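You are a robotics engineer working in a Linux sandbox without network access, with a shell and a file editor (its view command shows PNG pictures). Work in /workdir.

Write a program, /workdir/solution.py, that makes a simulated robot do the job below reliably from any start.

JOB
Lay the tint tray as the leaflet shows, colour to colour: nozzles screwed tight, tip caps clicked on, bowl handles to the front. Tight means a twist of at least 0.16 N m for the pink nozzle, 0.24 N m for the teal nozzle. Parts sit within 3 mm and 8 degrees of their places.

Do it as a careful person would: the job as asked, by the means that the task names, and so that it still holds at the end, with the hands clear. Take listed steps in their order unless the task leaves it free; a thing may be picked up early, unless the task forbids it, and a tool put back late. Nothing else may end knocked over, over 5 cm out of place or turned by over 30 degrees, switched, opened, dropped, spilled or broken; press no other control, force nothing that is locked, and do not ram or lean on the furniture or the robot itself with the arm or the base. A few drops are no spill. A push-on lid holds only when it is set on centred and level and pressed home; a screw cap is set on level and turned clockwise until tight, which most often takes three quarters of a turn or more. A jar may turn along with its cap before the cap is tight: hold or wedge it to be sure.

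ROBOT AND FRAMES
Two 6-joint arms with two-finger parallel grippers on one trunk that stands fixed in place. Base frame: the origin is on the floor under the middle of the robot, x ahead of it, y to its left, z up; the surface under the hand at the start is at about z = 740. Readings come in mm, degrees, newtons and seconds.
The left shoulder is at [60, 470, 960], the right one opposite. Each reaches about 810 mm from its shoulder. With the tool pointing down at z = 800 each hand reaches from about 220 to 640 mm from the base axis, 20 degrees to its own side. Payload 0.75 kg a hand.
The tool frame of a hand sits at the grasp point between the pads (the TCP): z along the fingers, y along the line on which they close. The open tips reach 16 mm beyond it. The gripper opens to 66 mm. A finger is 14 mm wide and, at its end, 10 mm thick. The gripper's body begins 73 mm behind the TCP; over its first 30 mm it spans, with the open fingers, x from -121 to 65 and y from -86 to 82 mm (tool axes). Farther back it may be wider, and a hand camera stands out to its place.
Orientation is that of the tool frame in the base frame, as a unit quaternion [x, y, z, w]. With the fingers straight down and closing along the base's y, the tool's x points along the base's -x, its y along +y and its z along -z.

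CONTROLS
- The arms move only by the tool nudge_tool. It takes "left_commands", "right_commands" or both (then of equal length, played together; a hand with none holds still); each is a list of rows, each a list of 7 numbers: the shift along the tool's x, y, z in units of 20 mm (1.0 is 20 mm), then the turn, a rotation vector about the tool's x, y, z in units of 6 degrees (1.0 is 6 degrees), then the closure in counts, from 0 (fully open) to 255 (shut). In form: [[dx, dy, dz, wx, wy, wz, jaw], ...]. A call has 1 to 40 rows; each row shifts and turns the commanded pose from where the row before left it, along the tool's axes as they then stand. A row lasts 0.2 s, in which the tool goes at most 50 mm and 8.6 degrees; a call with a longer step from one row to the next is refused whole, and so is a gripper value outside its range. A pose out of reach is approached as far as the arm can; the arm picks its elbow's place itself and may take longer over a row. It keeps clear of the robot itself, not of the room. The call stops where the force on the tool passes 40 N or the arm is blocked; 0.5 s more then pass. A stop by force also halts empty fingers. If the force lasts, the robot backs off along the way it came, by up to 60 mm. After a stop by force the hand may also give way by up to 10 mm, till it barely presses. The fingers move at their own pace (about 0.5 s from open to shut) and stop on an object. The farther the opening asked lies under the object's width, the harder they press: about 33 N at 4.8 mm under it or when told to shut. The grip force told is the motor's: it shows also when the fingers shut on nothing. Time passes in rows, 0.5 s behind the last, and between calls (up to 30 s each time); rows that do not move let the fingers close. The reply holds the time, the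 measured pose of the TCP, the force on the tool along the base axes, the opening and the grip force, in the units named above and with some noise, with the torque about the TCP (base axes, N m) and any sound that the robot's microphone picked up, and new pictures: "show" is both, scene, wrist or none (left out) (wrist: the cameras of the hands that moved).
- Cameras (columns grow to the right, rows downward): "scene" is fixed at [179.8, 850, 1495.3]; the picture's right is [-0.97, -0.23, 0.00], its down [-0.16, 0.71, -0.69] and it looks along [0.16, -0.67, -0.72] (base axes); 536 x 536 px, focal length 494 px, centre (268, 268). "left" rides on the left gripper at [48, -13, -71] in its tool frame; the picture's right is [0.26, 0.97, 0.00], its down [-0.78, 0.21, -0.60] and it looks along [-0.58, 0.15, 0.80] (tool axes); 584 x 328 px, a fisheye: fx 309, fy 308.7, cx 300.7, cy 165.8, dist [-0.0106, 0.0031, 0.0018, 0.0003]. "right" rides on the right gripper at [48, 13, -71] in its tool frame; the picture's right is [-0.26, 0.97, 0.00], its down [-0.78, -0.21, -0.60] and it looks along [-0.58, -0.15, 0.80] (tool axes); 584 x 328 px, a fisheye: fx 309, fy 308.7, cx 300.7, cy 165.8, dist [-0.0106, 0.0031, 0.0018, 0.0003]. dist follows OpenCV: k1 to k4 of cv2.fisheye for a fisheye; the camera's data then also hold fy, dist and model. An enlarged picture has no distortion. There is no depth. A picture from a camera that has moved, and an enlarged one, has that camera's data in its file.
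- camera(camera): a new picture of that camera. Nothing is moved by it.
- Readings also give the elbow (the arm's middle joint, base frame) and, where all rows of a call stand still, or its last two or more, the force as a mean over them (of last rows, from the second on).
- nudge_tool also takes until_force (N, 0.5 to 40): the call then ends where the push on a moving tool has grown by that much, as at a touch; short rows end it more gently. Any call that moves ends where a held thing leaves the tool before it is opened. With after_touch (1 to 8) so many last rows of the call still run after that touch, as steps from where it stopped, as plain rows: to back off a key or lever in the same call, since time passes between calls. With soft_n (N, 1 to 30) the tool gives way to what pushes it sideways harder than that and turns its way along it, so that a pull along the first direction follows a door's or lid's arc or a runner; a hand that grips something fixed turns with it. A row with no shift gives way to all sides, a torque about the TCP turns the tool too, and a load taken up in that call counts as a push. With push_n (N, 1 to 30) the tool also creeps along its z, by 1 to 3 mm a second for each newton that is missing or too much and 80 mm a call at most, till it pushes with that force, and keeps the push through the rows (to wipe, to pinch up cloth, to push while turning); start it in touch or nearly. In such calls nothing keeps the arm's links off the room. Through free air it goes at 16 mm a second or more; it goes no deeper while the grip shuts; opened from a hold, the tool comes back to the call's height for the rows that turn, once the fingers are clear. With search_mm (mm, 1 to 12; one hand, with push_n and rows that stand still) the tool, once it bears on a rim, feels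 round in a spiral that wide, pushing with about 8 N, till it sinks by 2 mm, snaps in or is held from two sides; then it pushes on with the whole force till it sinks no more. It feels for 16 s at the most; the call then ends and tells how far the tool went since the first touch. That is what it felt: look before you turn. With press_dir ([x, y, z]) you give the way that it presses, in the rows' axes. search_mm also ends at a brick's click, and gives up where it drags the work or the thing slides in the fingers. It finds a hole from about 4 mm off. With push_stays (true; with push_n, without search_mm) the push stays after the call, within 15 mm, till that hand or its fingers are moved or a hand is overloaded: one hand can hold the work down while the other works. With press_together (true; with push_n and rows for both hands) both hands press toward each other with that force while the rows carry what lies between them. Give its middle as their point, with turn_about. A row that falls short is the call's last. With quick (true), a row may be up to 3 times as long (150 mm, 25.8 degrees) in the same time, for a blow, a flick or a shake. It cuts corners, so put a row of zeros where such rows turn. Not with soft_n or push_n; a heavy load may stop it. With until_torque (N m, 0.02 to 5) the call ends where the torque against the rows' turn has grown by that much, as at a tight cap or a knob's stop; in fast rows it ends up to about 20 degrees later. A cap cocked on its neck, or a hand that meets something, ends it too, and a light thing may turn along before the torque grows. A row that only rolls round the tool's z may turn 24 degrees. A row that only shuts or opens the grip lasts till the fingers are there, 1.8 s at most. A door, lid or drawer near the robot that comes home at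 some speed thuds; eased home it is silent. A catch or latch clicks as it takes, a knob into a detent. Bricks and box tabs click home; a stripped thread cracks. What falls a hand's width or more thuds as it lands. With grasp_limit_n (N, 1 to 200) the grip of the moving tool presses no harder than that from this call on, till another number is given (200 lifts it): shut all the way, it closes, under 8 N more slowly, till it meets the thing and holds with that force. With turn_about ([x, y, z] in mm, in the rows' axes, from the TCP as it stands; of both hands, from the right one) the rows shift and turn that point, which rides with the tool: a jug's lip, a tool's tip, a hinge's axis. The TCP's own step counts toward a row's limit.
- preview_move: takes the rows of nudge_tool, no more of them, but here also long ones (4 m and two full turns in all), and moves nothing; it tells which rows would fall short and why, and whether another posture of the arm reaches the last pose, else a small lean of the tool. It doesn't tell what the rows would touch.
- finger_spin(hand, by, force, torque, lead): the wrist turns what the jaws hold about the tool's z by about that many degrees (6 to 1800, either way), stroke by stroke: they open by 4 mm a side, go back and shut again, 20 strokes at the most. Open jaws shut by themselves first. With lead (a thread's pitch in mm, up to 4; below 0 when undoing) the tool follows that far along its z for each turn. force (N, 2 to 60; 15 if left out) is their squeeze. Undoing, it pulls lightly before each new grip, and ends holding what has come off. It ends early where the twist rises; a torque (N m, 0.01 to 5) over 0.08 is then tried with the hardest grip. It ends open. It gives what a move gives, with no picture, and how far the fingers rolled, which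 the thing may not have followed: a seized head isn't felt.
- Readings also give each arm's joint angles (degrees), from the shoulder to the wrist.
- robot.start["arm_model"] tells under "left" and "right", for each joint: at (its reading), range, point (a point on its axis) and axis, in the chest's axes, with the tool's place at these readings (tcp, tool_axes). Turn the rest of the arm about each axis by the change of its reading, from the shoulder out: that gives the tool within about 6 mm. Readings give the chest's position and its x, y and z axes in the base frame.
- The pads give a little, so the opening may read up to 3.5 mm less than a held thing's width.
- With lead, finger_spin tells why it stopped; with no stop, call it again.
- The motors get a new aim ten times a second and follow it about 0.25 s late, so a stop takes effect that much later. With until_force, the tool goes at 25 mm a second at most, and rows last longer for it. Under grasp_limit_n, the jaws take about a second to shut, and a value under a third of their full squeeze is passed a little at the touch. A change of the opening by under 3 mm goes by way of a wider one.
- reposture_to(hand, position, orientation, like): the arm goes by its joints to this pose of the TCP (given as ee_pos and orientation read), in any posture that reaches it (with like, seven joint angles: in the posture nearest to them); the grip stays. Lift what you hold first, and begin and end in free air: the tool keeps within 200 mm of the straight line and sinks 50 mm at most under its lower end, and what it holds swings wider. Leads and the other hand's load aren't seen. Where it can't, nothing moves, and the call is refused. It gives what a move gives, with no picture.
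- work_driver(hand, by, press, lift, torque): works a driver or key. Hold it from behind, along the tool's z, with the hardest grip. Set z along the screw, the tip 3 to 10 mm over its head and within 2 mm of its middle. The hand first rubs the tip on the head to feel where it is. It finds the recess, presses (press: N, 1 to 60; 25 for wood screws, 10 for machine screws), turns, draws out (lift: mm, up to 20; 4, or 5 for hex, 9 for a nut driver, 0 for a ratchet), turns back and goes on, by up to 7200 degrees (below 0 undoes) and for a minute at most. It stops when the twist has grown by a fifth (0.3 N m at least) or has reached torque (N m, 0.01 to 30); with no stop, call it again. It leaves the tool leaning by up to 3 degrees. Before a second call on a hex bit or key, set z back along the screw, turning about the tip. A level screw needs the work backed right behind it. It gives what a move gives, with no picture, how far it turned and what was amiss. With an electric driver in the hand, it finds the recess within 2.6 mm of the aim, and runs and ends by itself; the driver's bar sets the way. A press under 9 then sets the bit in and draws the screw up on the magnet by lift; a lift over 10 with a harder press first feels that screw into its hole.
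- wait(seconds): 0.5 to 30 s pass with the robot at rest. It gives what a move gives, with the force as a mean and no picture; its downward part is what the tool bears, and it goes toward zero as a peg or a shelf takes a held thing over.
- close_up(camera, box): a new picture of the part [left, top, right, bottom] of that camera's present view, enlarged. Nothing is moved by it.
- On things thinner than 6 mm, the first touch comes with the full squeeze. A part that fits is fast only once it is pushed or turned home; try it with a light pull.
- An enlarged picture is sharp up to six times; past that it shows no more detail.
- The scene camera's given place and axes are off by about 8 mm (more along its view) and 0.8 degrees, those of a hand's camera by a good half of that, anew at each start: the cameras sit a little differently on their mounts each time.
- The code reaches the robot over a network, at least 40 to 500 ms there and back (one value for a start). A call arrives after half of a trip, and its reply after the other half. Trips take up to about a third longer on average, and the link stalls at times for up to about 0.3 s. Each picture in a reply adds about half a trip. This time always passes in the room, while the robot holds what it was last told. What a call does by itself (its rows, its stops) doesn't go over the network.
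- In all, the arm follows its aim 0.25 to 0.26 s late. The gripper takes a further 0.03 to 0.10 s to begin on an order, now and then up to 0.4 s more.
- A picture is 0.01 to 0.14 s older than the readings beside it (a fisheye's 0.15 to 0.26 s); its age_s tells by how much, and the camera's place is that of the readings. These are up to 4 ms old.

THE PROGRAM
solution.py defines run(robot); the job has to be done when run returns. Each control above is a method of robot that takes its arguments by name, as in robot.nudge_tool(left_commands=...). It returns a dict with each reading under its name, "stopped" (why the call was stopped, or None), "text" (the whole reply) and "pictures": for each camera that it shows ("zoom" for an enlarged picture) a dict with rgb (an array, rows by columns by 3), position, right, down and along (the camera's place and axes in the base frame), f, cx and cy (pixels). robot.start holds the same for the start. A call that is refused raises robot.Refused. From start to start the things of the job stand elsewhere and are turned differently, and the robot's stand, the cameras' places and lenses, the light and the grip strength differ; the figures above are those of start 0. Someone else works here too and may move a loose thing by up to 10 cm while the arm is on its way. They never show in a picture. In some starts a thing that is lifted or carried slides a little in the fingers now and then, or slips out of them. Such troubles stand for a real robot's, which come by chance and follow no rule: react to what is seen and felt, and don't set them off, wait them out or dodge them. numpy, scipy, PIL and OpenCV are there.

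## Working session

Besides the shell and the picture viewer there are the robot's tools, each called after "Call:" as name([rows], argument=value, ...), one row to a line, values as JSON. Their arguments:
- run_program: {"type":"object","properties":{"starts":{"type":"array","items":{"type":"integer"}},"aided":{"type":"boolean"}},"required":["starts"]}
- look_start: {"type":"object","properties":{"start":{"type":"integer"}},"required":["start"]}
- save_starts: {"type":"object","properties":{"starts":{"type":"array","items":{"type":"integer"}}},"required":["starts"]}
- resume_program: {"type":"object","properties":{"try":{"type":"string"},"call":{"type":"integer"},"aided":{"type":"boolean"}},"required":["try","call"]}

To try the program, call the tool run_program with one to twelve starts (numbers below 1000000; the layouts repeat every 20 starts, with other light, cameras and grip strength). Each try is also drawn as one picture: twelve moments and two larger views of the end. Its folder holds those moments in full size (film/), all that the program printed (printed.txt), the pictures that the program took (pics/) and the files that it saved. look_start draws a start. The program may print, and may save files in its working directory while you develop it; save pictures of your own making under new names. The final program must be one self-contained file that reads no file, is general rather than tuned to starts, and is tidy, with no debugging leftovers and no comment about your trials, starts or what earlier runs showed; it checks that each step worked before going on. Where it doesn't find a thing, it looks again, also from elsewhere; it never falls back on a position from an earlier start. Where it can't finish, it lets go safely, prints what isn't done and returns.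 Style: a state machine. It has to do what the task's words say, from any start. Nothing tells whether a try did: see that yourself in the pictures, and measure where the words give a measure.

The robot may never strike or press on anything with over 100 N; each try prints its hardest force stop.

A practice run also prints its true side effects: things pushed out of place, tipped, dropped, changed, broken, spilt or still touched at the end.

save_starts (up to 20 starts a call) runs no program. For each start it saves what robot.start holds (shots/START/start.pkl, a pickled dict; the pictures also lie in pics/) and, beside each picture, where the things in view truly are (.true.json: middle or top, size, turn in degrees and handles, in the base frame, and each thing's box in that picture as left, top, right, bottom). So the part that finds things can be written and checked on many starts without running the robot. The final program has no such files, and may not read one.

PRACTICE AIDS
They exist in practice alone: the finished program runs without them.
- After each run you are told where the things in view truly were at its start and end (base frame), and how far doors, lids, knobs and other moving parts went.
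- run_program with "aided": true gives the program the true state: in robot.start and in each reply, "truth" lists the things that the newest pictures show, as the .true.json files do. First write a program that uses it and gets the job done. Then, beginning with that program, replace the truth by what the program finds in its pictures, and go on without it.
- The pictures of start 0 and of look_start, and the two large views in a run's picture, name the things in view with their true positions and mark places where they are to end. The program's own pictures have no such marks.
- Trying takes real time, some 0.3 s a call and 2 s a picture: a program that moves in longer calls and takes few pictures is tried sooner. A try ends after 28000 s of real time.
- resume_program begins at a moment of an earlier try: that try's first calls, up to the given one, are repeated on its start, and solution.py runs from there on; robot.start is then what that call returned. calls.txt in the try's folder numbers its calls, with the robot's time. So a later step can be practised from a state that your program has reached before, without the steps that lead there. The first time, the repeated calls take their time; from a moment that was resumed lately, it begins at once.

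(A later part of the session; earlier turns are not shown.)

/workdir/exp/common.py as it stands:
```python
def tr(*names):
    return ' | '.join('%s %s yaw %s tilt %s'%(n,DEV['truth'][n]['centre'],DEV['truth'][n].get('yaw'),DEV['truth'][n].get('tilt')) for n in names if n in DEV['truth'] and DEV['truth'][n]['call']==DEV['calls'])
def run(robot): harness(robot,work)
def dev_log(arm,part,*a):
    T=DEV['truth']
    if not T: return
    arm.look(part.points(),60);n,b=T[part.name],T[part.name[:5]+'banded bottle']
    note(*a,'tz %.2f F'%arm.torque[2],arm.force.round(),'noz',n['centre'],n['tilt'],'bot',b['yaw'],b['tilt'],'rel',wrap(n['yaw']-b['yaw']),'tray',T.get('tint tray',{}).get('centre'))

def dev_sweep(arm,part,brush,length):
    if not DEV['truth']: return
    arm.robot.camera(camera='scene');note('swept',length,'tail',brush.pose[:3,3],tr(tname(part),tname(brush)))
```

```bash
cd /workdir; ls; wc -l src/*; ls runs | tail -20; cat bld.py
```

```text
an1.py
an2.py
bld.py
br.py
c1.py
c2.py
ck.py
dbg.py
dev.py
e1.py
e9a.py
e9b.py
e9c.py
e9d.py
e9e.py
e9f.py
ed.py
ex.py
exp
f1.py
f2.py
f3.py
f4.py
f5.py
fi.py
fi.sh
fit0.py
js.py
lay.py
lg.py
lib0.py
mk.sh
mont.py
names.py
nt.sh
o1.txt
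o2.txt
obs1.pkl
old
ov.py
p1.py
p1a.txt
p1b.txt
p2.py
p3.py
p4.py
p5.py
p6.py
p7.py
pics
plot.py
q1.py
r1.py
rg.sh
runs
sh1.py
shots
sim.py
solution.py
src
src_ctx8
st.py
start0
tab.py
   164 src/a_geom.py
   288 src/b_view.py
   135 src/c_shapes.py
   112 src/d_parts.py
   165 src/e_room.py
   360 src/f_plan.py
   377 src/g_arm.py
   142 src/h_sight.py
   183 src/i_find.py
   268 src/j_skills.py
    85 src/k_scout.py
   196 src/l_job.py
  2475 total
028_start7
029_start2
029_start4
030_start2
030_start4
031_start4
032_start11
032_start2
032_start4
033_start0
033_start1
033_start5
033_start6
033_start8
033_start9
034_start30
034_start31
034_start32
034_start34
034_start38
"""bld.py EXP [RUN CALL]: builds solution.py from src + harness + exp, optionally with a checkpoint"""
import sys,glob,pickle,zlib,base64
src=''.join(open(f).read().rstrip('\n')+'\n\n\n' for f in sorted(glob.glob('/workdir/src/[a-z]_*.py')))
open('/workdir/lib0.py','w').write(src)
if sys.argv[1]=='final': open('/workdir/solution.py','w').write(src.rstrip('\n')+'\n');sys.exit()
res=''
if len(sys.argv)>2:
    C=pickle.load(open(f'/workdir/runs/{sys.argv[2]}/checkpoints.pkl','rb'))
    if len(sys.argv)==3: [print(k,c['name']) for k,c in C.items()];sys.exit()
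    res=base64.b64encode(zlib.compress(pickle.dumps(C[int(sys.argv[3])]))).decode()
out=src+open('/workdir/exp/harness.py').read()+'RESUME=%r\n'%res+open('/workdir/exp/common.py').read()+open(f'/workdir/exp/{sys.argv[1]}.py').read()
compile(out,'solution.py','exec');open('/workdir/solution.py','w').write(out)
```

```bash
cd /workdir; cat src/a_geom.py src/b_view.py
```

```text
"""Lays the tint tray: bottles, nozzles, tip caps, tubes, brushes and bowls, in the leaflet's order.

Units are mm, degrees and newtons; poses are 4 x 4 matrices in the base frame.
"""
import collections
import contextlib
import dataclasses
import functools
import itertools

import cv2
import numpy as np
from scipy.ndimage import gaussian_filter1d, maximum_filter1d, median_filter
from scipy.optimize import least_squares
from scipy.spatial import ConvexHull, cKDTree
from scipy.spatial.distance import cdist
from scipy.spatial.transform import Rotation

# ---------------------------------------------------------------- geometry

UP = np.array([0.0, 0.0, 1.0])


def norm(v):
    return float(np.linalg.norm(v))


def unit(v):
    return np.asarray(v, float) / max(norm(v), 1e-9)


def wrap(angle):
    return (angle + 180.0) % 360.0 - 180.0


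def angle_between(a, b):
    return float(np.degrees(np.arccos(np.clip(unit(a) @ unit(b), -1.0, 1.0))))


def frame(rotation=None, place=(0, 0, 0)):
    pose = np.eye(4)
    if rotation is not None:
        pose[:3, :3] = rotation
    pose[:3, 3] = place
    return pose


def shift(x=0.0, y=0.0, z=0.0):
    return frame(None, (x, y, z))


def turn(x=0.0, y=0.0, z=0.0):
    """The pose of a turn, given as a rotation vector."""
    return frame(cv2.Rodrigues(np.radians([float(x), float(y), float(z)]))[0])


def turn_of(pose):
    return np.degrees(Rotation.from_matrix(pose[:3, :3]).as_rotvec())


def invert(pose):
    return frame(pose[:3, :3].T, -pose[:3, :3].T @ pose[:3, 3])


def carry(pose, points):
    return np.asarray(points, float) @ pose[:3, :3].T + pose[:3, 3]


def step(x):
    """The pose of three shifts and three turns."""
    return shift(*x[:3]) @ turn(*x[3:6])


def step_of(pose):
    return np.r_[pose[:3, 3], turn_of(pose)]


def blend(a, b, t):
    return a @ step(step_of(invert(a) @ b) * t)


def heading(v):
    return float(np.degrees(np.arctan2(v[1], v[0])))


def squared_up(rotation):
    u, _, vt = np.linalg.svd(rotation)
    return u @ vt


# ---------------------------------------------------------------- the arms' kinematics

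SHOULDER = {"left": np.array([60.0, 470.0, 960.0]), "right": np.array([60.0, -470.0, 960.0])}
UPPER_ARM = np.array([59.55, 0.0, 300.0])
FOREARM = 300.0
HAND = 199.7
JOINT_LOW = np.array([-150.0, -95.0, 18.0, -160.0, 8.0, -168.0])
JOINT_HIGH = np.array([150.0, 68.0, 160.0, 160.0, 120.0, 168.0])


def _about_z(angle):
    c, s = np.cos(np.radians(angle)), np.sin(np.radians(angle))
    return np.array([[c, -s, 0.0], [s, c, 0.0], [0.0, 0.0, 1.0]])


def _about_y(angle):
    c, s = np.cos(np.radians(angle)), np.sin(np.radians(angle))
    return np.array([[c, 0.0, s], [0.0, 1.0, 0.0], [-s, 0.0, c]])


def links(side, q):
    """The elbow, the wrist and the tool's pose at the joint angles q."""
    waist = _about_z(q[0])
    elbow = SHOULDER[side] + waist @ _about_y(q[1]) @ UPPER_ARM
    forearm = waist @ _about_y(q[1] + q[2])
    wrist = elbow + FOREARM * forearm[:, 2]
    tool = forearm @ _about_z(-q[3]) @ _about_y(q[4]) @ _about_z(-q[5])
    return elbow, wrist, frame(tool, wrist + HAND * tool[:, 2])


def forward(side, q):
    return links(side, q)[2]


def postures_for(side, poses):
    """The joint angles, elbow up, that give these poses of the tool; not numbers beyond the arm's reach."""
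    x, y, z = np.moveaxis(poses[..., :3, 3] - HAND * poses[..., :3, 2] - SHOULDER[side], -1, 0)
    upper, crook = norm(UPPER_ARM), np.arctan2(UPPER_ARM[0], UPPER_ARM[2])
    cosine = (x * x + y * y + z * z - upper ** 2 - FOREARM ** 2) / (2 * upper * FOREARM)
    bend = np.arccos(np.where(np.abs(cosine) < 1, cosine, np.nan))
    waist, lean = np.arctan2(y, x), np.arctan2(np.hypot(x, y), z) - np.arctan2(FOREARM * np.sin(bend), upper + FOREARM * cosine)
    ahead, left, up = np.moveaxis(poses[..., :3, :3], (-2, -1), (0, 1))
    ahead, left = np.cos(waist) * ahead + np.sin(waist) * left, np.cos(waist) * left - np.sin(waist) * ahead
    ahead, along = np.cos(lean + bend) * ahead - np.sin(lean + bend) * up, np.sin(lean + bend) * ahead + np.cos(lean + bend) * up
    hand = [-np.arctan2(left[2], ahead[2]), np.arctan2(np.hypot(left[2], ahead[2]), along[2]), -np.arctan2(along[1], -along[0])]
    return np.degrees(np.stack([waist, lean - crook, bend + crook] + hand, axis=-1))


def within_range(q, slack=0.0):
    """Whether postures are well inside the joints' ranges and away from singular ones."""
    return ((q > JOINT_LOW - slack) & (q < JOINT_HIGH + slack)).all(axis=-1)


def posture(side, pose, slack=0.0):
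    q = postures_for(side, pose)
    return q if within_range(q, slack) else None


def jacobian(side, q):
    """The tool's shift (mm) and turn (degrees), in base axes, for one degree of each joint."""
    pose = forward(side, q)
    columns = []
    for change in np.eye(6) * 0.01:
        moved = forward(side, q + change)
        spin = moved[:3, :3] @ pose[:3, :3].T
        columns.append(np.r_[moved[:3, 3] - pose[:3, 3], np.degrees([spin[2, 1], spin[0, 2], spin[1, 0]])] / 0.01)
    return np.array(columns).T


def pointing(place, yaw, lean=0.0):
    """The tool pointing down, leaning by `lean` toward the heading `yaw`, its camera behind."""
    return shift(*place) @ turn(z=yaw) @ turn(y=180.0 - lean)


# ---------------------------------------------------------------- pictures and outlines

PINK, TEAL, DARK, PLAIN = 1, -1, 2, 0


def camera_pose(picture):
    axes = np.c_[picture["right"], picture["down"], picture["along"]]
    return frame(squared_up(axes), picture["position"])


class View:
    """A picture and the pose of the camera that took it."""

    def __init__(self, picture, pose=None):
        self.given = camera_pose(picture)
        self.pose = self.given if pose is None else pose
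        self.focal = np.array([picture["f"], picture.get("fy", picture["f"])], float)
        self.centre = np.array([picture["cx"], picture["cy"]], float)
        self.dist = picture["dist"] if picture.get("model") == "fisheye" else None
        self.doubt, self.fingers = 0.7, []
        self.rgb = picture["rgb"]
        self.size = np.array(self.rgb.shape[1::-1], float)
        colour = self.rgb.astype(np.float32)
        self.redness = colour[..., 0] - colour[..., 1]
        self.whiteness = np.ascontiguousarray(colour.min(axis=2))
        wooden = colour[..., 1] - colour[..., 2] > 0.25 * np.abs(self.redness)
        self.hue = self.redness / (np.maximum(colour[..., 0], colour[..., 1]) + 12.0) * ~wooden
        self.tint = np.clip((self.hue - 0.20) / 0.10, 0, 1) - np.clip((-self.hue - 0.30) / 0.12, 0, 1)

    def mask(self, colour):
        """Where the picture shows this colour: its clear patches and their paler seams."""
        clear = (self.hue * colour > {PINK: 0.32, TEAL: 0.42}[colour]).astype(np.uint8)
        seamed = cv2.dilate(clear, np.ones((5, 5), np.uint8)) * (self.hue * colour > {PINK: 0.18, TEAL: 0.26}[colour])
        return cv2.morphologyEx(seamed, cv2.MORPH_CLOSE, np.ones((5, 5), np.uint8))

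    def pixels(self, local):
        """The pixels of points that are given in the camera's own axes."""
        if self.dist is None:
            return self.centre + self.focal * local[..., :2] / np.maximum(local[..., 2:], 1e-3)
        radius = np.hypot(local[..., 0], local[..., 1]) + 1e-9
        angle = np.arctan2(radius, local[..., 2])
        bent = angle * np.polyval(np.r_[self.dist[::-1], 1.0], angle ** 2)
        return self.centre + self.focal * local[..., :2] * (bent / radius)[..., None]

    def project(self, points):
        return self.pixels(carry(invert(self.pose), points))

    def on_level(self, pixels, height):
        """The points at this height that an undistorted picture shows at these pixels."""
        flat = (np.atleast_2d(pixels) - self.centre) / self.focal
        rays = np.c_[flat, np.ones(len(flat))] @ self.pose[:3, :3].T
        return self.pose[:3, 3] + rays * ((height - self.pose[2, 3]) / np.minimum(rays[:, 2], -1e-3))[:, None]

    def inside(self, pixels, margin=3.0):
        return ((pixels > margin) & (pixels < self.size - margin)).all(axis=-1)

    def scale_at(self, point):
        """Pixels to the mm at this point."""
        return self.focal[0] / max(norm(point - self.pose[:3, 3]), 40.0)

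    def box_around(self, points, span):
        """The part of the picture that shows these points, at least `span` wide where they are."""
        pixels = np.clip(self.project(points), 0, self.size)
        low, high = pixels.min(axis=0), pixels.max(axis=0)
        half = np.minimum(max((high - low).max() + 16, span * self.scale_at(np.mean(points, axis=0))), self.size) / 2
        middle = np.clip((low + high) / 2, half, self.size - half)
        return [int(v) for v in np.r_[middle - half, middle + half]]


def sample(image, pixels):
    grid = (pixels - 0.5).astype(np.float32)
    return cv2.remap(image, grid[..., 0], grid[..., 1], cv2.INTER_LINEAR, borderMode=cv2.BORDER_REPLICATE)


def depth_inside(polygon, pixels):
    """How far the pixels lie inside a convex polygon; below zero outside."""
    edge = np.roll(polygon, -1, axis=0) - polygon
    normal = np.c_[edge[:, 1], -edge[:, 0]] / (np.linalg.norm(edge, axis=1)[:, None] + 1e-9)
    return ((polygon * normal).sum(axis=1) - pixels @ normal.T).min(axis=1)


class Patch:
    """A convex piece of a thing as one view shows it, with the rims of its bore, if it has one."""

    def __init__(self, view, pose, piece, slack):
        self.piece, self.colour, self.slack = piece, piece.colour, slack
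        self.to_piece = invert(pose)
        eye = carry(self.to_piece, view.pose[:3, 3])
        self.front = piece.faces[piece.faces @ np.r_[eye, 1.0] > 0]
        self.loops = [self._loop(view, invert(view.pose) @ pose, points) for points in [piece.points] + piece.bore]
        self.low, self.high = self.loops[0][1].min(axis=0), self.loops[0][1].max(axis=0)

    @staticmethod
    def _loop(view, to_camera, points):
        pixels = view.pixels(carry(to_camera, points))
        order = cv2.convexHull(pixels.astype(np.float32), returnPoints=False).ravel()
        return points[order], pixels[order]

    @staticmethod
    def _rounded(edge, way):
        """The outline's direction at one end of each edge, where slight bends stand for an arc."""
        beside = np.roll(edge, way, axis=0)
        slight = (edge * beside).sum(axis=1) > 0.8 * np.linalg.norm(edge, axis=1) * np.linalg.norm(beside, axis=1)
        tangent = edge + beside * slight[:, None] + 1e-9
        return tangent / np.linalg.norm(tangent, axis=1)[:, None]

    def covers(self, pixels, margin):
        """Which pixels it fills, or misses by less than the margin."""
        filled = ((pixels > self.low - margin) & (pixels < self.high + margin)).all(axis=1)
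        if filled.any():
            filled &= depth_inside(self.loops[0][1], pixels) > -margin
            if len(self.loops) > 1:
                filled &= ~np.all([depth_inside(rim, pixels) > margin for _, rim in self.loops[1:]], axis=0)
        return filled

    def behind(self, points):
        """Which of these points of the room it cannot hide, since it lies behind them."""
        return (carry(self.to_piece, points) @ self.front[:, :3].T + self.front[:, 3] > -0.3).any(axis=1)

    def hides(self, points, pixels):
        hidden = self.covers(pixels, self.slack)
        if len(self.loops) > 1:
            hidden &= depth_inside(self.loops[-1][1], pixels) < self.slack
        return hidden & ~self.behind(points) if hidden.any() else hidden

    def border(self, spacing):
        """Points along the outline: in the thing's frame, as pixels, and their outward normals."""
        found = []
        for k, (points, pixels) in enumerate(self.loops):
            edge = np.roll(pixels, -1, axis=0) - pixels
            length = np.linalg.norm(edge, axis=1) + 1e-9
            run = np.r_[0.0, np.cumsum(length)]
            count = int(np.clip(run[-1] / spacing, 16, 160))
            at = (np.arange(count) + 0.5) * run[-1] / count
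            i = np.searchsorted(run, at) - 1
            t = ((at - run[i]) / length[i])[:, None]
            spot = pixels[i] + edge[i] * t
            tangent = self._rounded(edge, 1)[i] * (1 - t) + self._rounded(edge, -1)[i] * t
            normal = np.c_[tangent[:, 1], -tangent[:, 0]] / np.linalg.norm(tangent, axis=1)[:, None] * (-1 if k else 1)
            keep = np.ones(count, bool)
            for m, (_, rim) in enumerate(self.loops):
                if k and m and m != k:
                    keep &= depth_inside(rim, spot) > 1.0
            point = points[i] * (1 - t) + np.roll(points, -1, axis=0)[i] * t
            found.append((point[keep], spot[keep], normal[keep]))
        return [np.concatenate(column) for column in zip(*found)]


def patches(view, pose, pieces, slack=0.0):
    """The pieces that lie in front of the camera and in its picture."""
    ahead = invert(view.pose)[2] @ pose
    found = [Patch(view, pose, piece, slack) for piece in pieces if (piece.points @ ahead[:3] + ahead[3]).max() > 5]
    return [patch for patch in found if (patch.high > 0).all() and (patch.low < view.size).all()]


def outline(view, pose, pieces, others=(), spacing=6.0):
    """The visible colour borders of a thing: its points, their pixels, their normals and colours."""
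    own = patches(view, pose, pieces)
    found = [(np.zeros((0, 3)), np.zeros((0, 2)), np.zeros((0, 2)), np.zeros(0))]
    for patch in own:
        point, spot, normal = patch.border(spacing)
        colour, place = np.full(len(point), patch.colour), carry(pose, point)
        rest = [other for other in own if other is not patch]
        if patch.colour == PLAIN:
            for other in rest:
                if other.colour in (PINK, TEAL):
                    joint = other.piece.distance(point) < 0.2
                    colour[joint & other.covers(spot + 2.0 * normal, -1.0) & other.behind(place)] = other.colour
            normal = -normal
        elif patch.colour != DARK and not patch.piece.bore:
            inward = patch.piece.points.mean(axis=0) - point
            place = carry(pose, point + 1.2 * inward / np.linalg.norm(inward, axis=1)[:, None])
        keep = view.inside(spot) & (colour != PLAIN)
        for other in rest + list(others):
            if not keep.any():
                break
            if other.colour == patch.colour != PLAIN:
                keep &= ~other.covers(spot + 2.0 * normal, other.slack + 0.5)
            keep &= ~other.hides(place, spot - 2.0 * normal)
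        found.append((point[keep], spot[keep], normal[keep], colour[keep]))
    return [np.concatenate(column) for column in zip(*found)]


def find_edges(view, spot, normal, colour, reach):
    """How far along each normal the picture's colour border lies, and whether there is one."""
    offsets = np.arange(-reach - 3.0, reach + 4.0)
    pixels = spot[:, None] + normal[:, None] * offsets[None, :, None]
    dark = (colour == DARK)[:, None]
    profile = np.where(dark, -sample(view.whiteness, pixels), sample(view.redness, pixels) * colour[:, None])
    fall = -gaussian_filter1d(profile, 1.0, axis=1, order=1)[:, 2:-2]
    inner, outer, offsets = profile[:, 1:-5], profile[:, 5:-1], offsets[2:-2]
    peak = (fall[:, 1:-1] >= fall[:, :-2]) & (fall[:, 1:-1] > fall[:, 2:])
    peak &= np.where(dark, inner > 0.9 * outer, (inner > 12) & (outer < 0.55 * inner + 2))
    merit = np.where(peak, np.minimum(fall[:, 1:-1], 15) * np.exp(-0.5 * (offsets[1:-1] / (0.8 * reach)) ** 2), 0)
    k, rows = merit.argmax(axis=1) + 1, np.arange(len(spot))
    before, top, after = fall[rows, k - 1], fall[rows, k], fall[rows, k + 1]
    offset = offsets[k] + 0.5 * (before - after) / np.minimum(before - 2 * top + after, -1e-6)
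    return offset, (merit.max(axis=1) > 2) & view.inside(spot + normal * offset[:, None])


class Fit:
    """A thing's pose, fitted to its outline in one or more views.

    `spread` is how far each of the pose's three shifts and three turns, in the axes of `about`,
    is expected to be off; a zero holds it fast. Each view may be off by its own `doubt` besides,
    and the colours may bleed a little over their borders.
    """

    def __init__(self, views, pieces, pose, spread, about, reaches, others=None, start=None):
        self.views, self.pieces = views, pieces
        self.others = others or [()] * len(views)
        self.about, self.rest = about, invert(about) @ pose
        doubts = [view.doubt if len(views) > 1 else 0.0 for view in views]
        self.prior = 1.0 / np.maximum(np.r_[spread, np.repeat(doubts, 3), 0.2], 1e-4) ** 2
        self.x = np.zeros(len(self.prior)) if start is None else start.x
        self.information = np.zeros((len(self.x), len(self.x)))
        self.found, self.expected = np.zeros(len(views), int), np.zeros(len(views), int)
        for reach in reaches:
            self._round(reach)
        self.pose = self.about @ step(self.x[:6]) @ self.rest
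        self.count = int(self.found.sum())
        self.support = self.count / max(self.expected.sum(), 1)
        self.good = self.count >= 10 and self.support >= 0.4
        self.denied = self.expected.sum() >= 16 and self.support < 0.3

    def seen_in(self, k, change=0.0):
        """The pose as view k alone has it."""
        return self.about @ step(self.x[:6] + np.r_[self.x[6 + 3 * k:9 + 3 * k], 0, 0, 0] + change) @ self.rest

    def doubt_at(self, point):
        """How unsure the place of this point of the thing is."""
        slope = np.c_[np.eye(3), np.radians(np.cross(np.eye(3), carry(self.rest, point)).T)]
        return float(np.sqrt(np.trace(slope @ np.linalg.inv(self.information + np.diag(self.prior))[:6, :6] @ slope.T)))

    def _round(self, reach):
        error, slope, source = np.zeros(0), np.zeros((0, len(self.x))), np.zeros(0, int)
        for k, (view, others) in enumerate(zip(self.views, self.others)):
            point, spot, normal, colour = outline(view, self.seen_in(k), self.pieces, others)
            self.expected[k] = len(point)
            if len(point):
                offset, good = find_edges(view, spot, normal, colour, reach)
                here, *near = [(view.project(carry(self.seen_in(k, change), point[good])) * normal[good]).sum(axis=1)
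                               for change in np.r_[np.zeros((1, 6)), np.eye(6) * 0.01]]
                rows = np.zeros((good.sum(), len(self.x)))
                rows[:, :6] = (np.array(near) - here).T / 0.01
                rows[:, 6 + 3 * k:9 + 3 * k] = rows[:, :3]
                rows[:, -1] = view.scale_at(self.about[:3, 3])
                error = np.r_[error, rows[:, -1] * self.x[-1] - offset[good]]
                slope, source = np.r_[slope, rows], np.r_[source, [k] * len(rows)]
        scale, change = max(0.7, reach / 4.0), np.zeros(len(self.x))
        for _ in range(4):
            weight = 0.25 / (scale ** 2 + (error + slope @ change) ** 2)
            self.information = slope.T @ (slope * weight[:, None])
            change = -np.linalg.solve(self.information + np.diag(self.prior), slope.T @ (weight * error) + self.prior * self.x)
        self.x = self.x + change
        self.found = np.bincount(source[np.abs(error + slope @ change) < 1.6].astype(int), minlength=len(self.views))


def match_roughly(view, pose, pieces, reach):
    """The pose that slides, turns and scales a thing's outline onto its colours in the picture."""
    point, spot, normal, colour = outline(view, pose, pieces, spacing=12.0)
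    if len(point) < 12:
        return pose
    tint = np.pad(cv2.GaussianBlur(view.tint, (0, 0), 2), 1)
    across, down = (grid.ravel() for grid in np.meshgrid(*[np.arange(-reach, reach + 1, 3)] * 2))

    def tint_at(pixels):
        rows = np.clip(pixels[:, 1:] + down + 1, 0, tint.shape[0] - 1).astype(int)
        return tint[rows, np.clip(pixels[:, :1] + across + 1, 0, tint.shape[1] - 1).astype(int)]

    best, target, middle = -1.0, spot, spot.mean(axis=0)
    for roll in (-6, -3, 0, 3, 6):
        for size in (0.94, 1.0, 1.06):
            moved = middle + (spot - middle) @ turn(z=roll)[:2, :2].T * size
            merit = (colour[:, None] * (tint_at(moved - 3 * normal) - tint_at(moved + 4 * normal))).mean(axis=0)
            k = merit.argmax()
            if merit[k] > best:
                best, target = merit[k], moved + [across[k], down[k]]

    def placed(x):
        return view.pose @ step(x) @ invert(view.pose) @ pose

    def misses(x):
        return np.r_[(view.project(carry(placed(x), point)) - target).ravel() / 10, x[:3] / 6, x[3:] / 4]

    return placed(least_squares(misses, np.zeros(6)).x)
```

```bash
cd /workdir; cat src/c_shapes.py src/d_parts.py src/e_room.py
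```

```text
# ---------------------------------------------------------------- shapes

TABLE = 740.0
FLOOR = 7.2
FINGERTIP = 16.5


def ring(radius, z, x=0.0, y=0.0, across=None):
    angle = np.arange(32) * 2 * np.pi / 32
    return np.c_[x + radius * np.cos(angle), y + (across or radius) * np.sin(angle), np.full(32, z)]


def oblong(xs, ys, z):
    return np.array([[xs[0], ys[0], z], [xs[1], ys[0], z], [xs[1], ys[1], z], [xs[0], ys[1], z]], float)


def dotted(line, spacing):
    """Points at most `spacing` apart along a line through the given points."""
    run = np.r_[0.0, np.cumsum(np.linalg.norm(np.diff(line, axis=0), axis=1) + 1e-9)]
    at = np.linspace(0, run[-1], int(run[-1] / spacing) + 2)
    return np.stack([np.interp(at, run, column) for column in line.T], axis=1)


class Piece:
    """A convex piece of one colour, spanned by a stack of sections; `bore` holds the rims of a hole through it."""

    def __init__(self, colour, *sections, bore=()):
        self.colour, self.sections, self.bore = colour, sections, list(bore)
        self.points = np.concatenate(sections)
        self.faces = self._faces()

    def skin(self, spacing):
        """Points all over its walls."""
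        loops = [self.sections[0]]
        for low, high in zip(self.sections, self.sections[1:]):
            count = int(np.linalg.norm(high - low, axis=1).max() / spacing) + 1
            loops += [low + (high - low) * (i + 1) / count for i in range(count)]
        return np.concatenate([dotted(np.r_[loop, loop[:1]], spacing)[1:] for loop in loops])

    def distance(self, points):
        return (points @ self.faces[:, :3].T + self.faces[:, 3]).max(axis=1)

    def _faces(self):
        """The planes of a plain solid round it: normals and offsets."""
        middle = self.points.mean(axis=0)
        few = np.concatenate([section[::max(1, len(section) // 8)] for section in self.sections])
        normals = np.unique(ConvexHull(few - middle).equations[:, :3].round(2), axis=0)
        return np.c_[normals, -(self.points @ normals.T).max(axis=0)]


def turned(colour, *profile):
    return Piece(colour, *[ring(radius, z) for radius, z in profile])


def block(colour, xs, ys, zs):
    return Piece(colour, oblong(xs, ys, zs[0]), oblong(xs, ys, zs[1]))


def bottle_shape(colour):
    return [turned(PLAIN, (20.5, 0), (22, 2), (22, 66)), turned(colour, (22.1, 66), (22.1, 87)),
            turned(PLAIN, (22.1, 87), (11.5, 100)), turned(PLAIN, (11.5, 100), (11.5, 114)),
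            turned(DARK, (8.45, 113.9), (8.45, 114))]


def nozzle_shape(colour):
    return [turned(colour, (15.45, 0), (15.45, 16.9), (14.7, 17.9)), turned(colour, (11, 17.9), (5.9, 31)),
            turned(colour, (5.9, 31), (5.65, 38)), turned(PLAIN, (2.8, 38), (2.8, 46), (1.3, 50))]


def cap_shape(colour):
    return [turned(colour, (6.05, 0), (6.05, 17), (5.2, 18))]


def tube_shape(colour):
    def section(z):
        t = (z - 24) / 96
        return ring(12.2 - 10.7 * t, z, across=12.2 + 6.6 * t)

    return [turned(PLAIN, (8, 0), (9, 1), (9, 20)), Piece(PLAIN, ring(9, 20), section(24), section(38)),
            Piece(colour, section(38), section(111)), Piece(PLAIN, section(111), section(120))]


def brush_shape(colour):
    def section(half, z):
        return oblong((-3, 3), (-half, half), z)

    radius = 3.35 if colour == PINK else 3.15
    return [turned(colour, (1, 0), (radius, 12), (radius, 107)), Piece(colour, section(3.9, 107), section(7.8, 133.7)),
            Piece(colour, section(7.8, 133.7), section(19.7, 150.8), section(19.7, 164.3)),
            block(PLAIN, (-2, 2), (-19, 19), (164.3, 190))]


def bowl_shape(colour):
    return [turned(colour, (35.5, 0), (35.5, 13)), turned(colour, (35.5, 13), (45.6, 27), (50.5, 40), (53.9, 51.6)),
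            block(colour, (53, 81.2), (-11.2, 11.2), (44.4, 51))]


def rest_shape():
    return [block(PLAIN, (-45, 45), (y - 5, y + 5), (0, 10)) for y in (-40, 40)] + [block(PLAIN, (-6, 6), (-35, 35), (0, 4))]


def hand_shape(side, gap):
    pieces = []
    for way in (-1, 1):
        levels = [((-22, 20), 7, 28, -70), ((-31, 28), 6, 29, -42), ((-24, 18), 4, 24, -22), ((-1.5, 9), 0, 3, FINGERTIP)]
        pieces.append(Piece(PLAIN, *[oblong(xs, way * (gap / 2 + np.array([inner, outer])), z) for xs, inner, outer, z in levels]))
    camera = 13 if side == "right" else -13
    return pieces + [block(PLAIN, (-30, 30), (-86, 86), (-100, -68)), block(PLAIN, (-38, 36), (-32, 32), (-220, -100)),
                     block(PLAIN, (30, 66), (camera - 14, camera + 14), (-89, -62)),
                     Piece(PLAIN, oblong((-66, -38), (-26, 26), -137), oblong((-121, -38), (-26, 26), -112),
                           oblong((-109, -100), (-26, 26), -88))]


#                     x, y of the pink one, outer radius, bore, mouth, height
SOCKETS = {"bottle": (62.0, 36.0, 26.9, 23.0, 24.8, 32.2),
           "tube": (66.0, 92.0, 13.4, 9.55, 11.55, 25.3),
           "brush": (60.0, 140.0, 8.9, 4.05, 6.0, 52.0),
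           "bowl": (-38.0, 80.0, 41.1, 37.1, 38.85, 18.2)}


def tray_shape():
    pieces = []
    for x, y, outer, bore, mouth, top in SOCKETS.values():
        for colour in (PINK, TEAL):
            rims = [ring(radius, z, x, y * colour) for radius, z in ((bore, FLOOR), (bore, top - 3), (mouth, top))]
            pieces.append(Piece(colour, ring(outer, FLOOR, x, y * colour), ring(outer, top, x, y * colour), bore=rims))
    return pieces


TRAY_RIM = ([block(PLAIN, (x - 3, x + 3), (-165, 165), (0, 15)) for x in (-97, 97)]
            + [block(PLAIN, (-100, 100), (y - 3, y + 3), (0, 15)) for y in (-162, 162)])
NOZZLE_SEAT = 100.0
CAP_SEAT = 38.0


# ---------------------------------------------------------------- the parts and the ways to hold them

OPEN = 66.0
ALL_ROUND = tuple(range(0, 360, 15))
EITHER_WAY = (0, 180)


class Grip:
    """A way to hold a part: the tool's pose in the part's frame, to be turned about its axis by one of `angles`."""

    def __init__(self, pose, width, angles, cost, room=16.0):
        self.pose, self.width, self.angles, self.cost = pose, width, angles, cost
        self.opening = min(OPEN, width + room)


def grips_across(height, past, width, leans, angles=ALL_ROUND, cost=0.0, pad=4.0, room=16.0):
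    """Grips across the part's axis at this height, the tips reaching `past` it and coming with so much `room`.

    A lean of 0 is from the top; above 0 the camera is on the side of the part's foot.
    """
    return [Grip(pointing((0, 0, height), 0, lean) @ shift(-pad, 0, past - FINGERTIP), width, angles,
                 cost + min(abs(lean), 90) / 90, room) for lean in leans]


def rim_grips():
    wall = shift(51.0, 0, 42.5)
    return [Grip(wall @ turn(y=tilt) @ pointing((0, 0, 0), yaw, lean) @ shift(-0.5, 0, -8), 3.0, ALL_ROUND[3:-2], abs(lean) / 60)
            for tilt in (16,) for yaw in (90, -90) for lean in (-15, 0, 15, 30)]


def lying(height, pitch=0.0, at=0.0):
    """The pose of a part on its side, head along x, with the point `at` on its axis `height` over the ground."""
    return shift(z=height) @ turn(y=90 + pitch) @ shift(z=-at)


@dataclasses.dataclass(eq=False)
class Kind:
    """What the pink and the teal part of one kind share."""

    name: str
    shape: object
    grips: list
    period: int  # the least turn about its axis after which it is the same
    spin: float  # its turn in its place
    sink: float  # how deep it goes into or onto its place
    play: float  # by how much it may miss its place and still go in
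    rests: list  # the poses in which it stays on level ground
    perch: object = None  # the pose in which it lies across a bowl's ring


UPRIGHT = np.eye(4)
SIDELONG = (55, 65, 75, 90, 105, 120, 135, -60, -75, -90, -105, -120, -135)
ASKEW = (0, 15, 165)
ROLLED = (0, 10, 20, 30, 40, 140, 150, 160, 170)
BOTTLE = Kind("bottle", bottle_shape,
              grips_across(72, 11, 44, (0, 15, 30, 45) + SIDELONG) + grips_across(72, 11, 44, (-15,), cost=0.6)
              + grips_across(107, 7, 23, (45, 55, 60, 65, 70, 75, 80, -60, -75), (0, 5, 10), 2.0),
              15, 0, 25, 2.5, [UPRIGHT, lying(22, at=60)])
NOZZLE = Kind("nozzle", nozzle_shape,
              grips_across(10.5, 8, 31, (-15, 0, 15, 30), pad=2.5) + grips_across(11.5, 6, 31, (40, 50), cost=0.3)
              + grips_across(9, 7, 31, SIDELONG, cost=0.6),
              15, 0, 14, 1.0, [UPRIGHT, lying(15.5, at=15), lying(15.5, 23, at=17)])
CAP = Kind("tip cap", cap_shape,
           grips_across(11, 7, 12, (-15, 0, 15, 30, 40, 50)) + grips_across(9, 5, 12, (135, 150, 165), cost=0.6)
           + grips_across(10, 3.5, 12, (65, 75, 90, 105, 120, -60, -75, -90, -120), cost=0.6),
           15, 0, 12, 1.5, [UPRIGHT, lying(6, at=9), shift(z=18) @ turn(x=180)])
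TUBE = Kind("tube", tube_shape,
            grips_across(52, 7, 28, SIDELONG, EITHER_WAY, 0.1) + grips_across(66, 6, 30, SIDELONG[:4], EITHER_WAY, 0.2)
            + grips_across(45, 3.5, 27, SIDELONG, ASKEW, 0.7) + grips_across(98, 10, 34, (0, 15, 30, 45), EITHER_WAY)
            + grips_across(11, 4, 18, (60, 75, 90, 105, 120, -60, -75, -90, -105, -120), cost=1.0)
            + grips_across(11, 2.5, 18, (60, 70, 80, 90, 105, 120, -60, -75, -90, -105, -120), cost=1.8, room=11)
            + grips_across(45, 2.5, 27, SIDELONG, ROLLED[::2] + (30, 150), 1.8, room=11),
            180, 90, 18, 1.8, [lying(10.3, 5, at=60)], lying(8.6, 6.4, at=60))
BRUSH = Kind("brush", brush_shape,
             grips_across(96, 6.5, 6.7, SIDELONG[:7], cost=0.6) + grips_across(96, 6.5, 6.7, SIDELONG[7:])
             + grips_across(96, 6.5, 6.7, (-50,), (0, 15, 30, 150, 165))
             + grips_across(157, 8, 39, (0, 15, 30), EITHER_WAY) + grips_across(157, 4, 39, (40, 50, -45, -55), EITHER_WAY, 0.3)
             + grips_across(120, 6.5, 11.5, SIDELONG[:7], EITHER_WAY, 0.9) + grips_across(120, 6.5, 11.5, SIDELONG[7:], EITHER_WAY, 0.3)
             + grips_across(96, 1.8, 6.7, (60, 75, 90, -60, -75), EITHER_WAY, 1.3)
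             + grips_across(96, 4, 6.7, (60, 70, 80, 90, -50, -60, -70), ROLLED, 1.5, room=11)
             + grips_across(40, 6.5, 6.7, SIDELONG, ASKEW, 1.0),
             180, 0, 45, 2.0, [lying(13.5, at=107), lying(3.4, at=107)], lying(3.4, at=107))
BOWL = Kind("bowl", bowl_shape, rim_grips(), 360, 180, 11, 2.5, [UPRIGHT])
ROUND = (BOTTLE, NOZZLE, CAP)
LEAFLET = (BOTTLE, NOZZLE, CAP, TUBE, BRUSH, BOWL)


class Thing:
    """A thing and where it is believed to be; `grip` is its pose in the frame of the tool that holds it.

    It is `seated` in a socket or on a part, `fast` once screwed tight or clicked on, `propped` where it
    lies on an edge. `penalties` count against the grips that have failed on it, `balks` against the one
    it is held in.
    """

    def __init__(self, name, pieces, kind=None, colour=PLAIN):
        self.name, self.pieces, self.kind, self.colour = name, pieces, kind, colour
        self.skin = np.concatenate([piece.skin(5.0) for piece in pieces])
        self.middle = (self.skin.min(axis=0) + self.skin.max(axis=0)) / 2
        self.pose = self.grip = None
        self.former_poses = []
        self.seated = self.fast = self.propped = self.done = False
        self.penalties = collections.Counter()
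        self.balks = 0

    def points(self, pose=None):
        return carry(self.pose if pose is None else pose, self.skin)

    def centre(self):
        return carry(self.pose, self.middle)


# ---------------------------------------------------------------- the room, and keeping clear of it

BACK_OFF = 45.0


class Solids:
    """Convex pieces, each grown by its margin, for quick tests against many points."""

    def __init__(self, pieces, margins, pose=np.eye(4)):
        faces = [piece.faces @ invert(pose) - [0, 0, 0, margin] for piece, margin in zip(pieces, margins)]
        self.starts = np.cumsum([0] + [len(some) for some in faces[:-1]])
        self.faces = np.concatenate(faces).astype(np.float32)
        skins = [np.r_[piece.skin(24.0), piece.points[::max(1, len(piece.points) // 16)]] for piece in pieces]
        self.points = carry(pose, np.concatenate(skins))
        self.margins = np.repeat(margins, [len(skin) for skin in skins])

    def distance(self, points):
        if not len(points):
            return 99.0
        return float(np.maximum.reduceat(self.faces[:, :3] @ points.T.astype(np.float32) + self.faces[:, 3:], self.starts).min())


@functools.lru_cache(maxsize=None)
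def hand_solids(side, gap):
    return Solids(hand_shape(side, gap), [0.0, 0.0, 4.0, 4.0, 4.0, 4.0])


UPPER_BALLS = np.array([[0, 0, 0, 0, 0, 0, 0, 0, 28, 59.5], [60, 100, 140, 175, 210, 240, 270, 296, 300, 300],
                        [55, 40, 30, 30, 30, 30, 32, 40, 50, 53]])
FORE_BALLS = np.array([[0.1, 0.17, 0.22, 0.27, 0.32, 0.37, 0.42, 0.48, 0.55, 0.63, 0.72, 0.81, 0.9, 1.0],
                       [46, 30, 26, 26, 26, 26, 26, 29, 31, 35, 37, 38, 38, 38]])
BALL_RADII = np.r_[UPPER_BALLS[2], FORE_BALLS[1]]


def arm_balls(side, q):
    """The tool's pose, and the centres of balls that fill the upper arm and the forearm."""
    elbow, wrist, pose = links(side, q)
    upper = SHOULDER[side] + UPPER_BALLS[:2].T @ (_about_z(q[0]) @ _about_y(q[1]))[:, ::2].T
    return pose, np.r_[upper, elbow + np.outer(FORE_BALLS[0], wrist - elbow)]


class Room:
    """The furniture, the things on the table and the arms."""

    def __init__(self):
        self.tray = Thing("tray", tray_shape() + TRAY_RIM)
        self.rest = Thing("brush rest", rest_shape())
        self.parts = [Thing("%s %s" % (name, kind.name), kind.shape(colour), kind, colour)
                      for kind in LEAFLET for name, colour in (("pink", PINK), ("teal", TEAL))]
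        self.corner = None
        self.arms = []

    def part(self, kind, colour):
        return next(part for part in self.parts if part.kind is kind and part.colour == colour)

    def things(self):
        return [thing for thing in [self.tray, self.rest] + self.parts if thing.pose is not None]

    def base_of(self, part):
        """The thing that carries the part once it is in its place."""
        below = {NOZZLE: BOTTLE, CAP: NOZZLE}.get(part.kind)
        return self.part(below, part.colour) if below else self.tray

    def seat_of(self, part, base=None):
        """The part's pose in its place, but for its spin."""
        base = self.base_of(part).pose if base is None else base
        if part.kind.name in SOCKETS:
            x, y = SOCKETS[part.kind.name][:2]
            return base @ shift(x, y * part.colour, FLOOR)
        return base @ shift(z=NOZZLE_SEAT if part.kind is NOZZLE else CAP_SEAT)

    def move(self, thing, pose):
        """Gives a thing a new believed pose; the parts that sit in or on it go along."""
        for part in self.parts:
            if part.seated and self.base_of(part) is thing:
                self.move(part, pose @ invert(thing.pose) @ part.pose)
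        thing.pose = pose

    def forget(self, thing):
        """Drops what is known of a part's place, and of those on it."""
        for part in self.parts:
            if part.seated and self.base_of(part) is thing:
                self.forget(part)
        thing.pose = thing.grip = None
        thing.seated = thing.propped = thing.done = False

    def spin_error(self, part):
        """By how much a seated part is turned from how it should stand."""
        spin, period = heading((invert(self.tray.pose) @ part.pose)[:3, 0]) - part.kind.spin, part.kind.period
        return 0.0 if part.kind in ROUND else (spin + period / 2) % period - period / 2

    def place_rest(self):
        """Takes the brush rest to lie under those brushes that lie raised over the table."""
        brushes = [part.pose for part in self.parts if part.kind is BRUSH and part.pose is not None and 9 < part.centre()[2] - TABLE < 18]
        middle = np.mean([carry(pose, [0, 0, 107]) for pose in brushes], axis=0) if brushes else None
        if brushes and (self.rest.pose is None or norm(middle - self.rest.centre()) > 45 / len(brushes) ** 2):
            self.rest.pose = shift(*middle[:2], TABLE) @ turn(z=heading(brushes[0][:3, 2]) + 90)

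    def ground(self, place):
        """The height of the table, or of the tray's floor, at this place."""
        x, y, _ = carry(invert(self.tray.pose), place)
        return TABLE + FLOOR * (abs(x) < 100 and abs(y) < 165)

    def on_table(self, place):
        return (place[:2] > self.corner - 15).all() and (place[:2] < self.tray.pose[:2, 3] + [420, 520]).all()

    def boxes(self):
        """The furniture as boxes: the way into each one's frame, and its half sizes."""
        def box(*span):
            return shift(*-np.mean(span, axis=1)), np.ptp(span, axis=1) / 2

        boxes = [box((-300, 172), (-640, 640), (820, 882)), box((150, 1000), (-1000, 2000), (600, TABLE))]
        if self.corner is not None:
            x, y = self.corner
            boxes += [box((x + 85, x + 430), (y - 900, y - 37), (0, 1345)), box((x + 68, x + 430), (y - 900, y - 20), (1295, 1345))]
        if self.tray.pose is not None:
            x, y = self.tray.pose[:2, 3]
            behind = [thing.points()[:, 0].max() + 10 for thing in self.things() if thing.grip is None]
            leaflet = shift(max(behind + [x + 245]), y + 325, TABLE) @ turn(y=34) @ shift(50, 0, 165)
            boxes += [(invert(leaflet), np.array([50, 600, 165])), (invert(self.tray.pose), np.array([100, 165, FLOOR]))]
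        return boxes

    def space(self, arm, without=(), alone=False):
        return Space(self, arm, without, alone)


class Space:
    """The room as it stands now, as one arm has to reckon with it."""

    def __init__(self, room, arm, without, alone):
        self.side = arm.side
        standing = [thing.points() for thing in room.things() if thing.grip is None and thing not in without]
        self.cloud = np.concatenate(standing + [np.zeros((1, 3))])
        boxes = room.boxes()
        self.turns = np.concatenate([into[:3, :3] for into, _ in boxes])
        self.shifts = np.concatenate([into[:3, 3] for into, _ in boxes])[:, None]
        self.halves = np.concatenate([half for _, half in boxes])[:, None]
        other = next(one for one in room.arms if one is not arm)
        pose, centres = arm_balls(other.side, other.home if alone else other.q)
        hand = carry(pose, hand_solids(other.side, OPEN).points[::4])
        self.other, self.other_radii = np.r_[centres, hand], np.r_[BALL_RADII, np.full(len(hand), 15.0)] + 28.0

    def off_furniture(self, points):
        beyond = (np.abs(self.turns @ points.T + self.shifts) - self.halves).reshape(-1, 3, len(points))
        return (np.sqrt((np.maximum(beyond, 0) ** 2).sum(axis=1)) + np.minimum(beyond.max(axis=1), 0)).min(axis=0)

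    def clearance(self, q, gap, load=None):
        """How far the arm, and the solids `load` in its hand, keep from everything, beyond their margins."""
        pose, centres = arm_balls(self.side, q)
        least, radii, limb = 99.0, BALL_RADII, len(BALL_RADII)
        for solids in [hand_solids(self.side, float(round(gap)))] + ([load] if load else []):
            points = carry(pose, solids.points)
            centres, radii = np.r_[centres, points], np.r_[radii, solids.margins]
            near = ((self.cloud > points.min(axis=0) - 30) & (self.cloud < points.max(axis=0) + 30)).all(axis=1)
            least = min(least, solids.distance(carry(invert(pose), self.cloud[near])))
        least = min(least, (self.off_furniture(centres) - radii).min())
        if least < -2.0:
            return least
        low = np.flatnonzero(centres[:limb, 2] < TABLE + 260)
        if len(low):
            least = min(least, (cdist(centres[low], self.cloud[::4]).min(axis=1) - radii[low]).min() - 6.0)
        few = np.r_[0:limb, limb:len(centres):4]
        return min(least, (cdist(centres[few], self.other) - radii[few, None] - self.other_radii).min())
```

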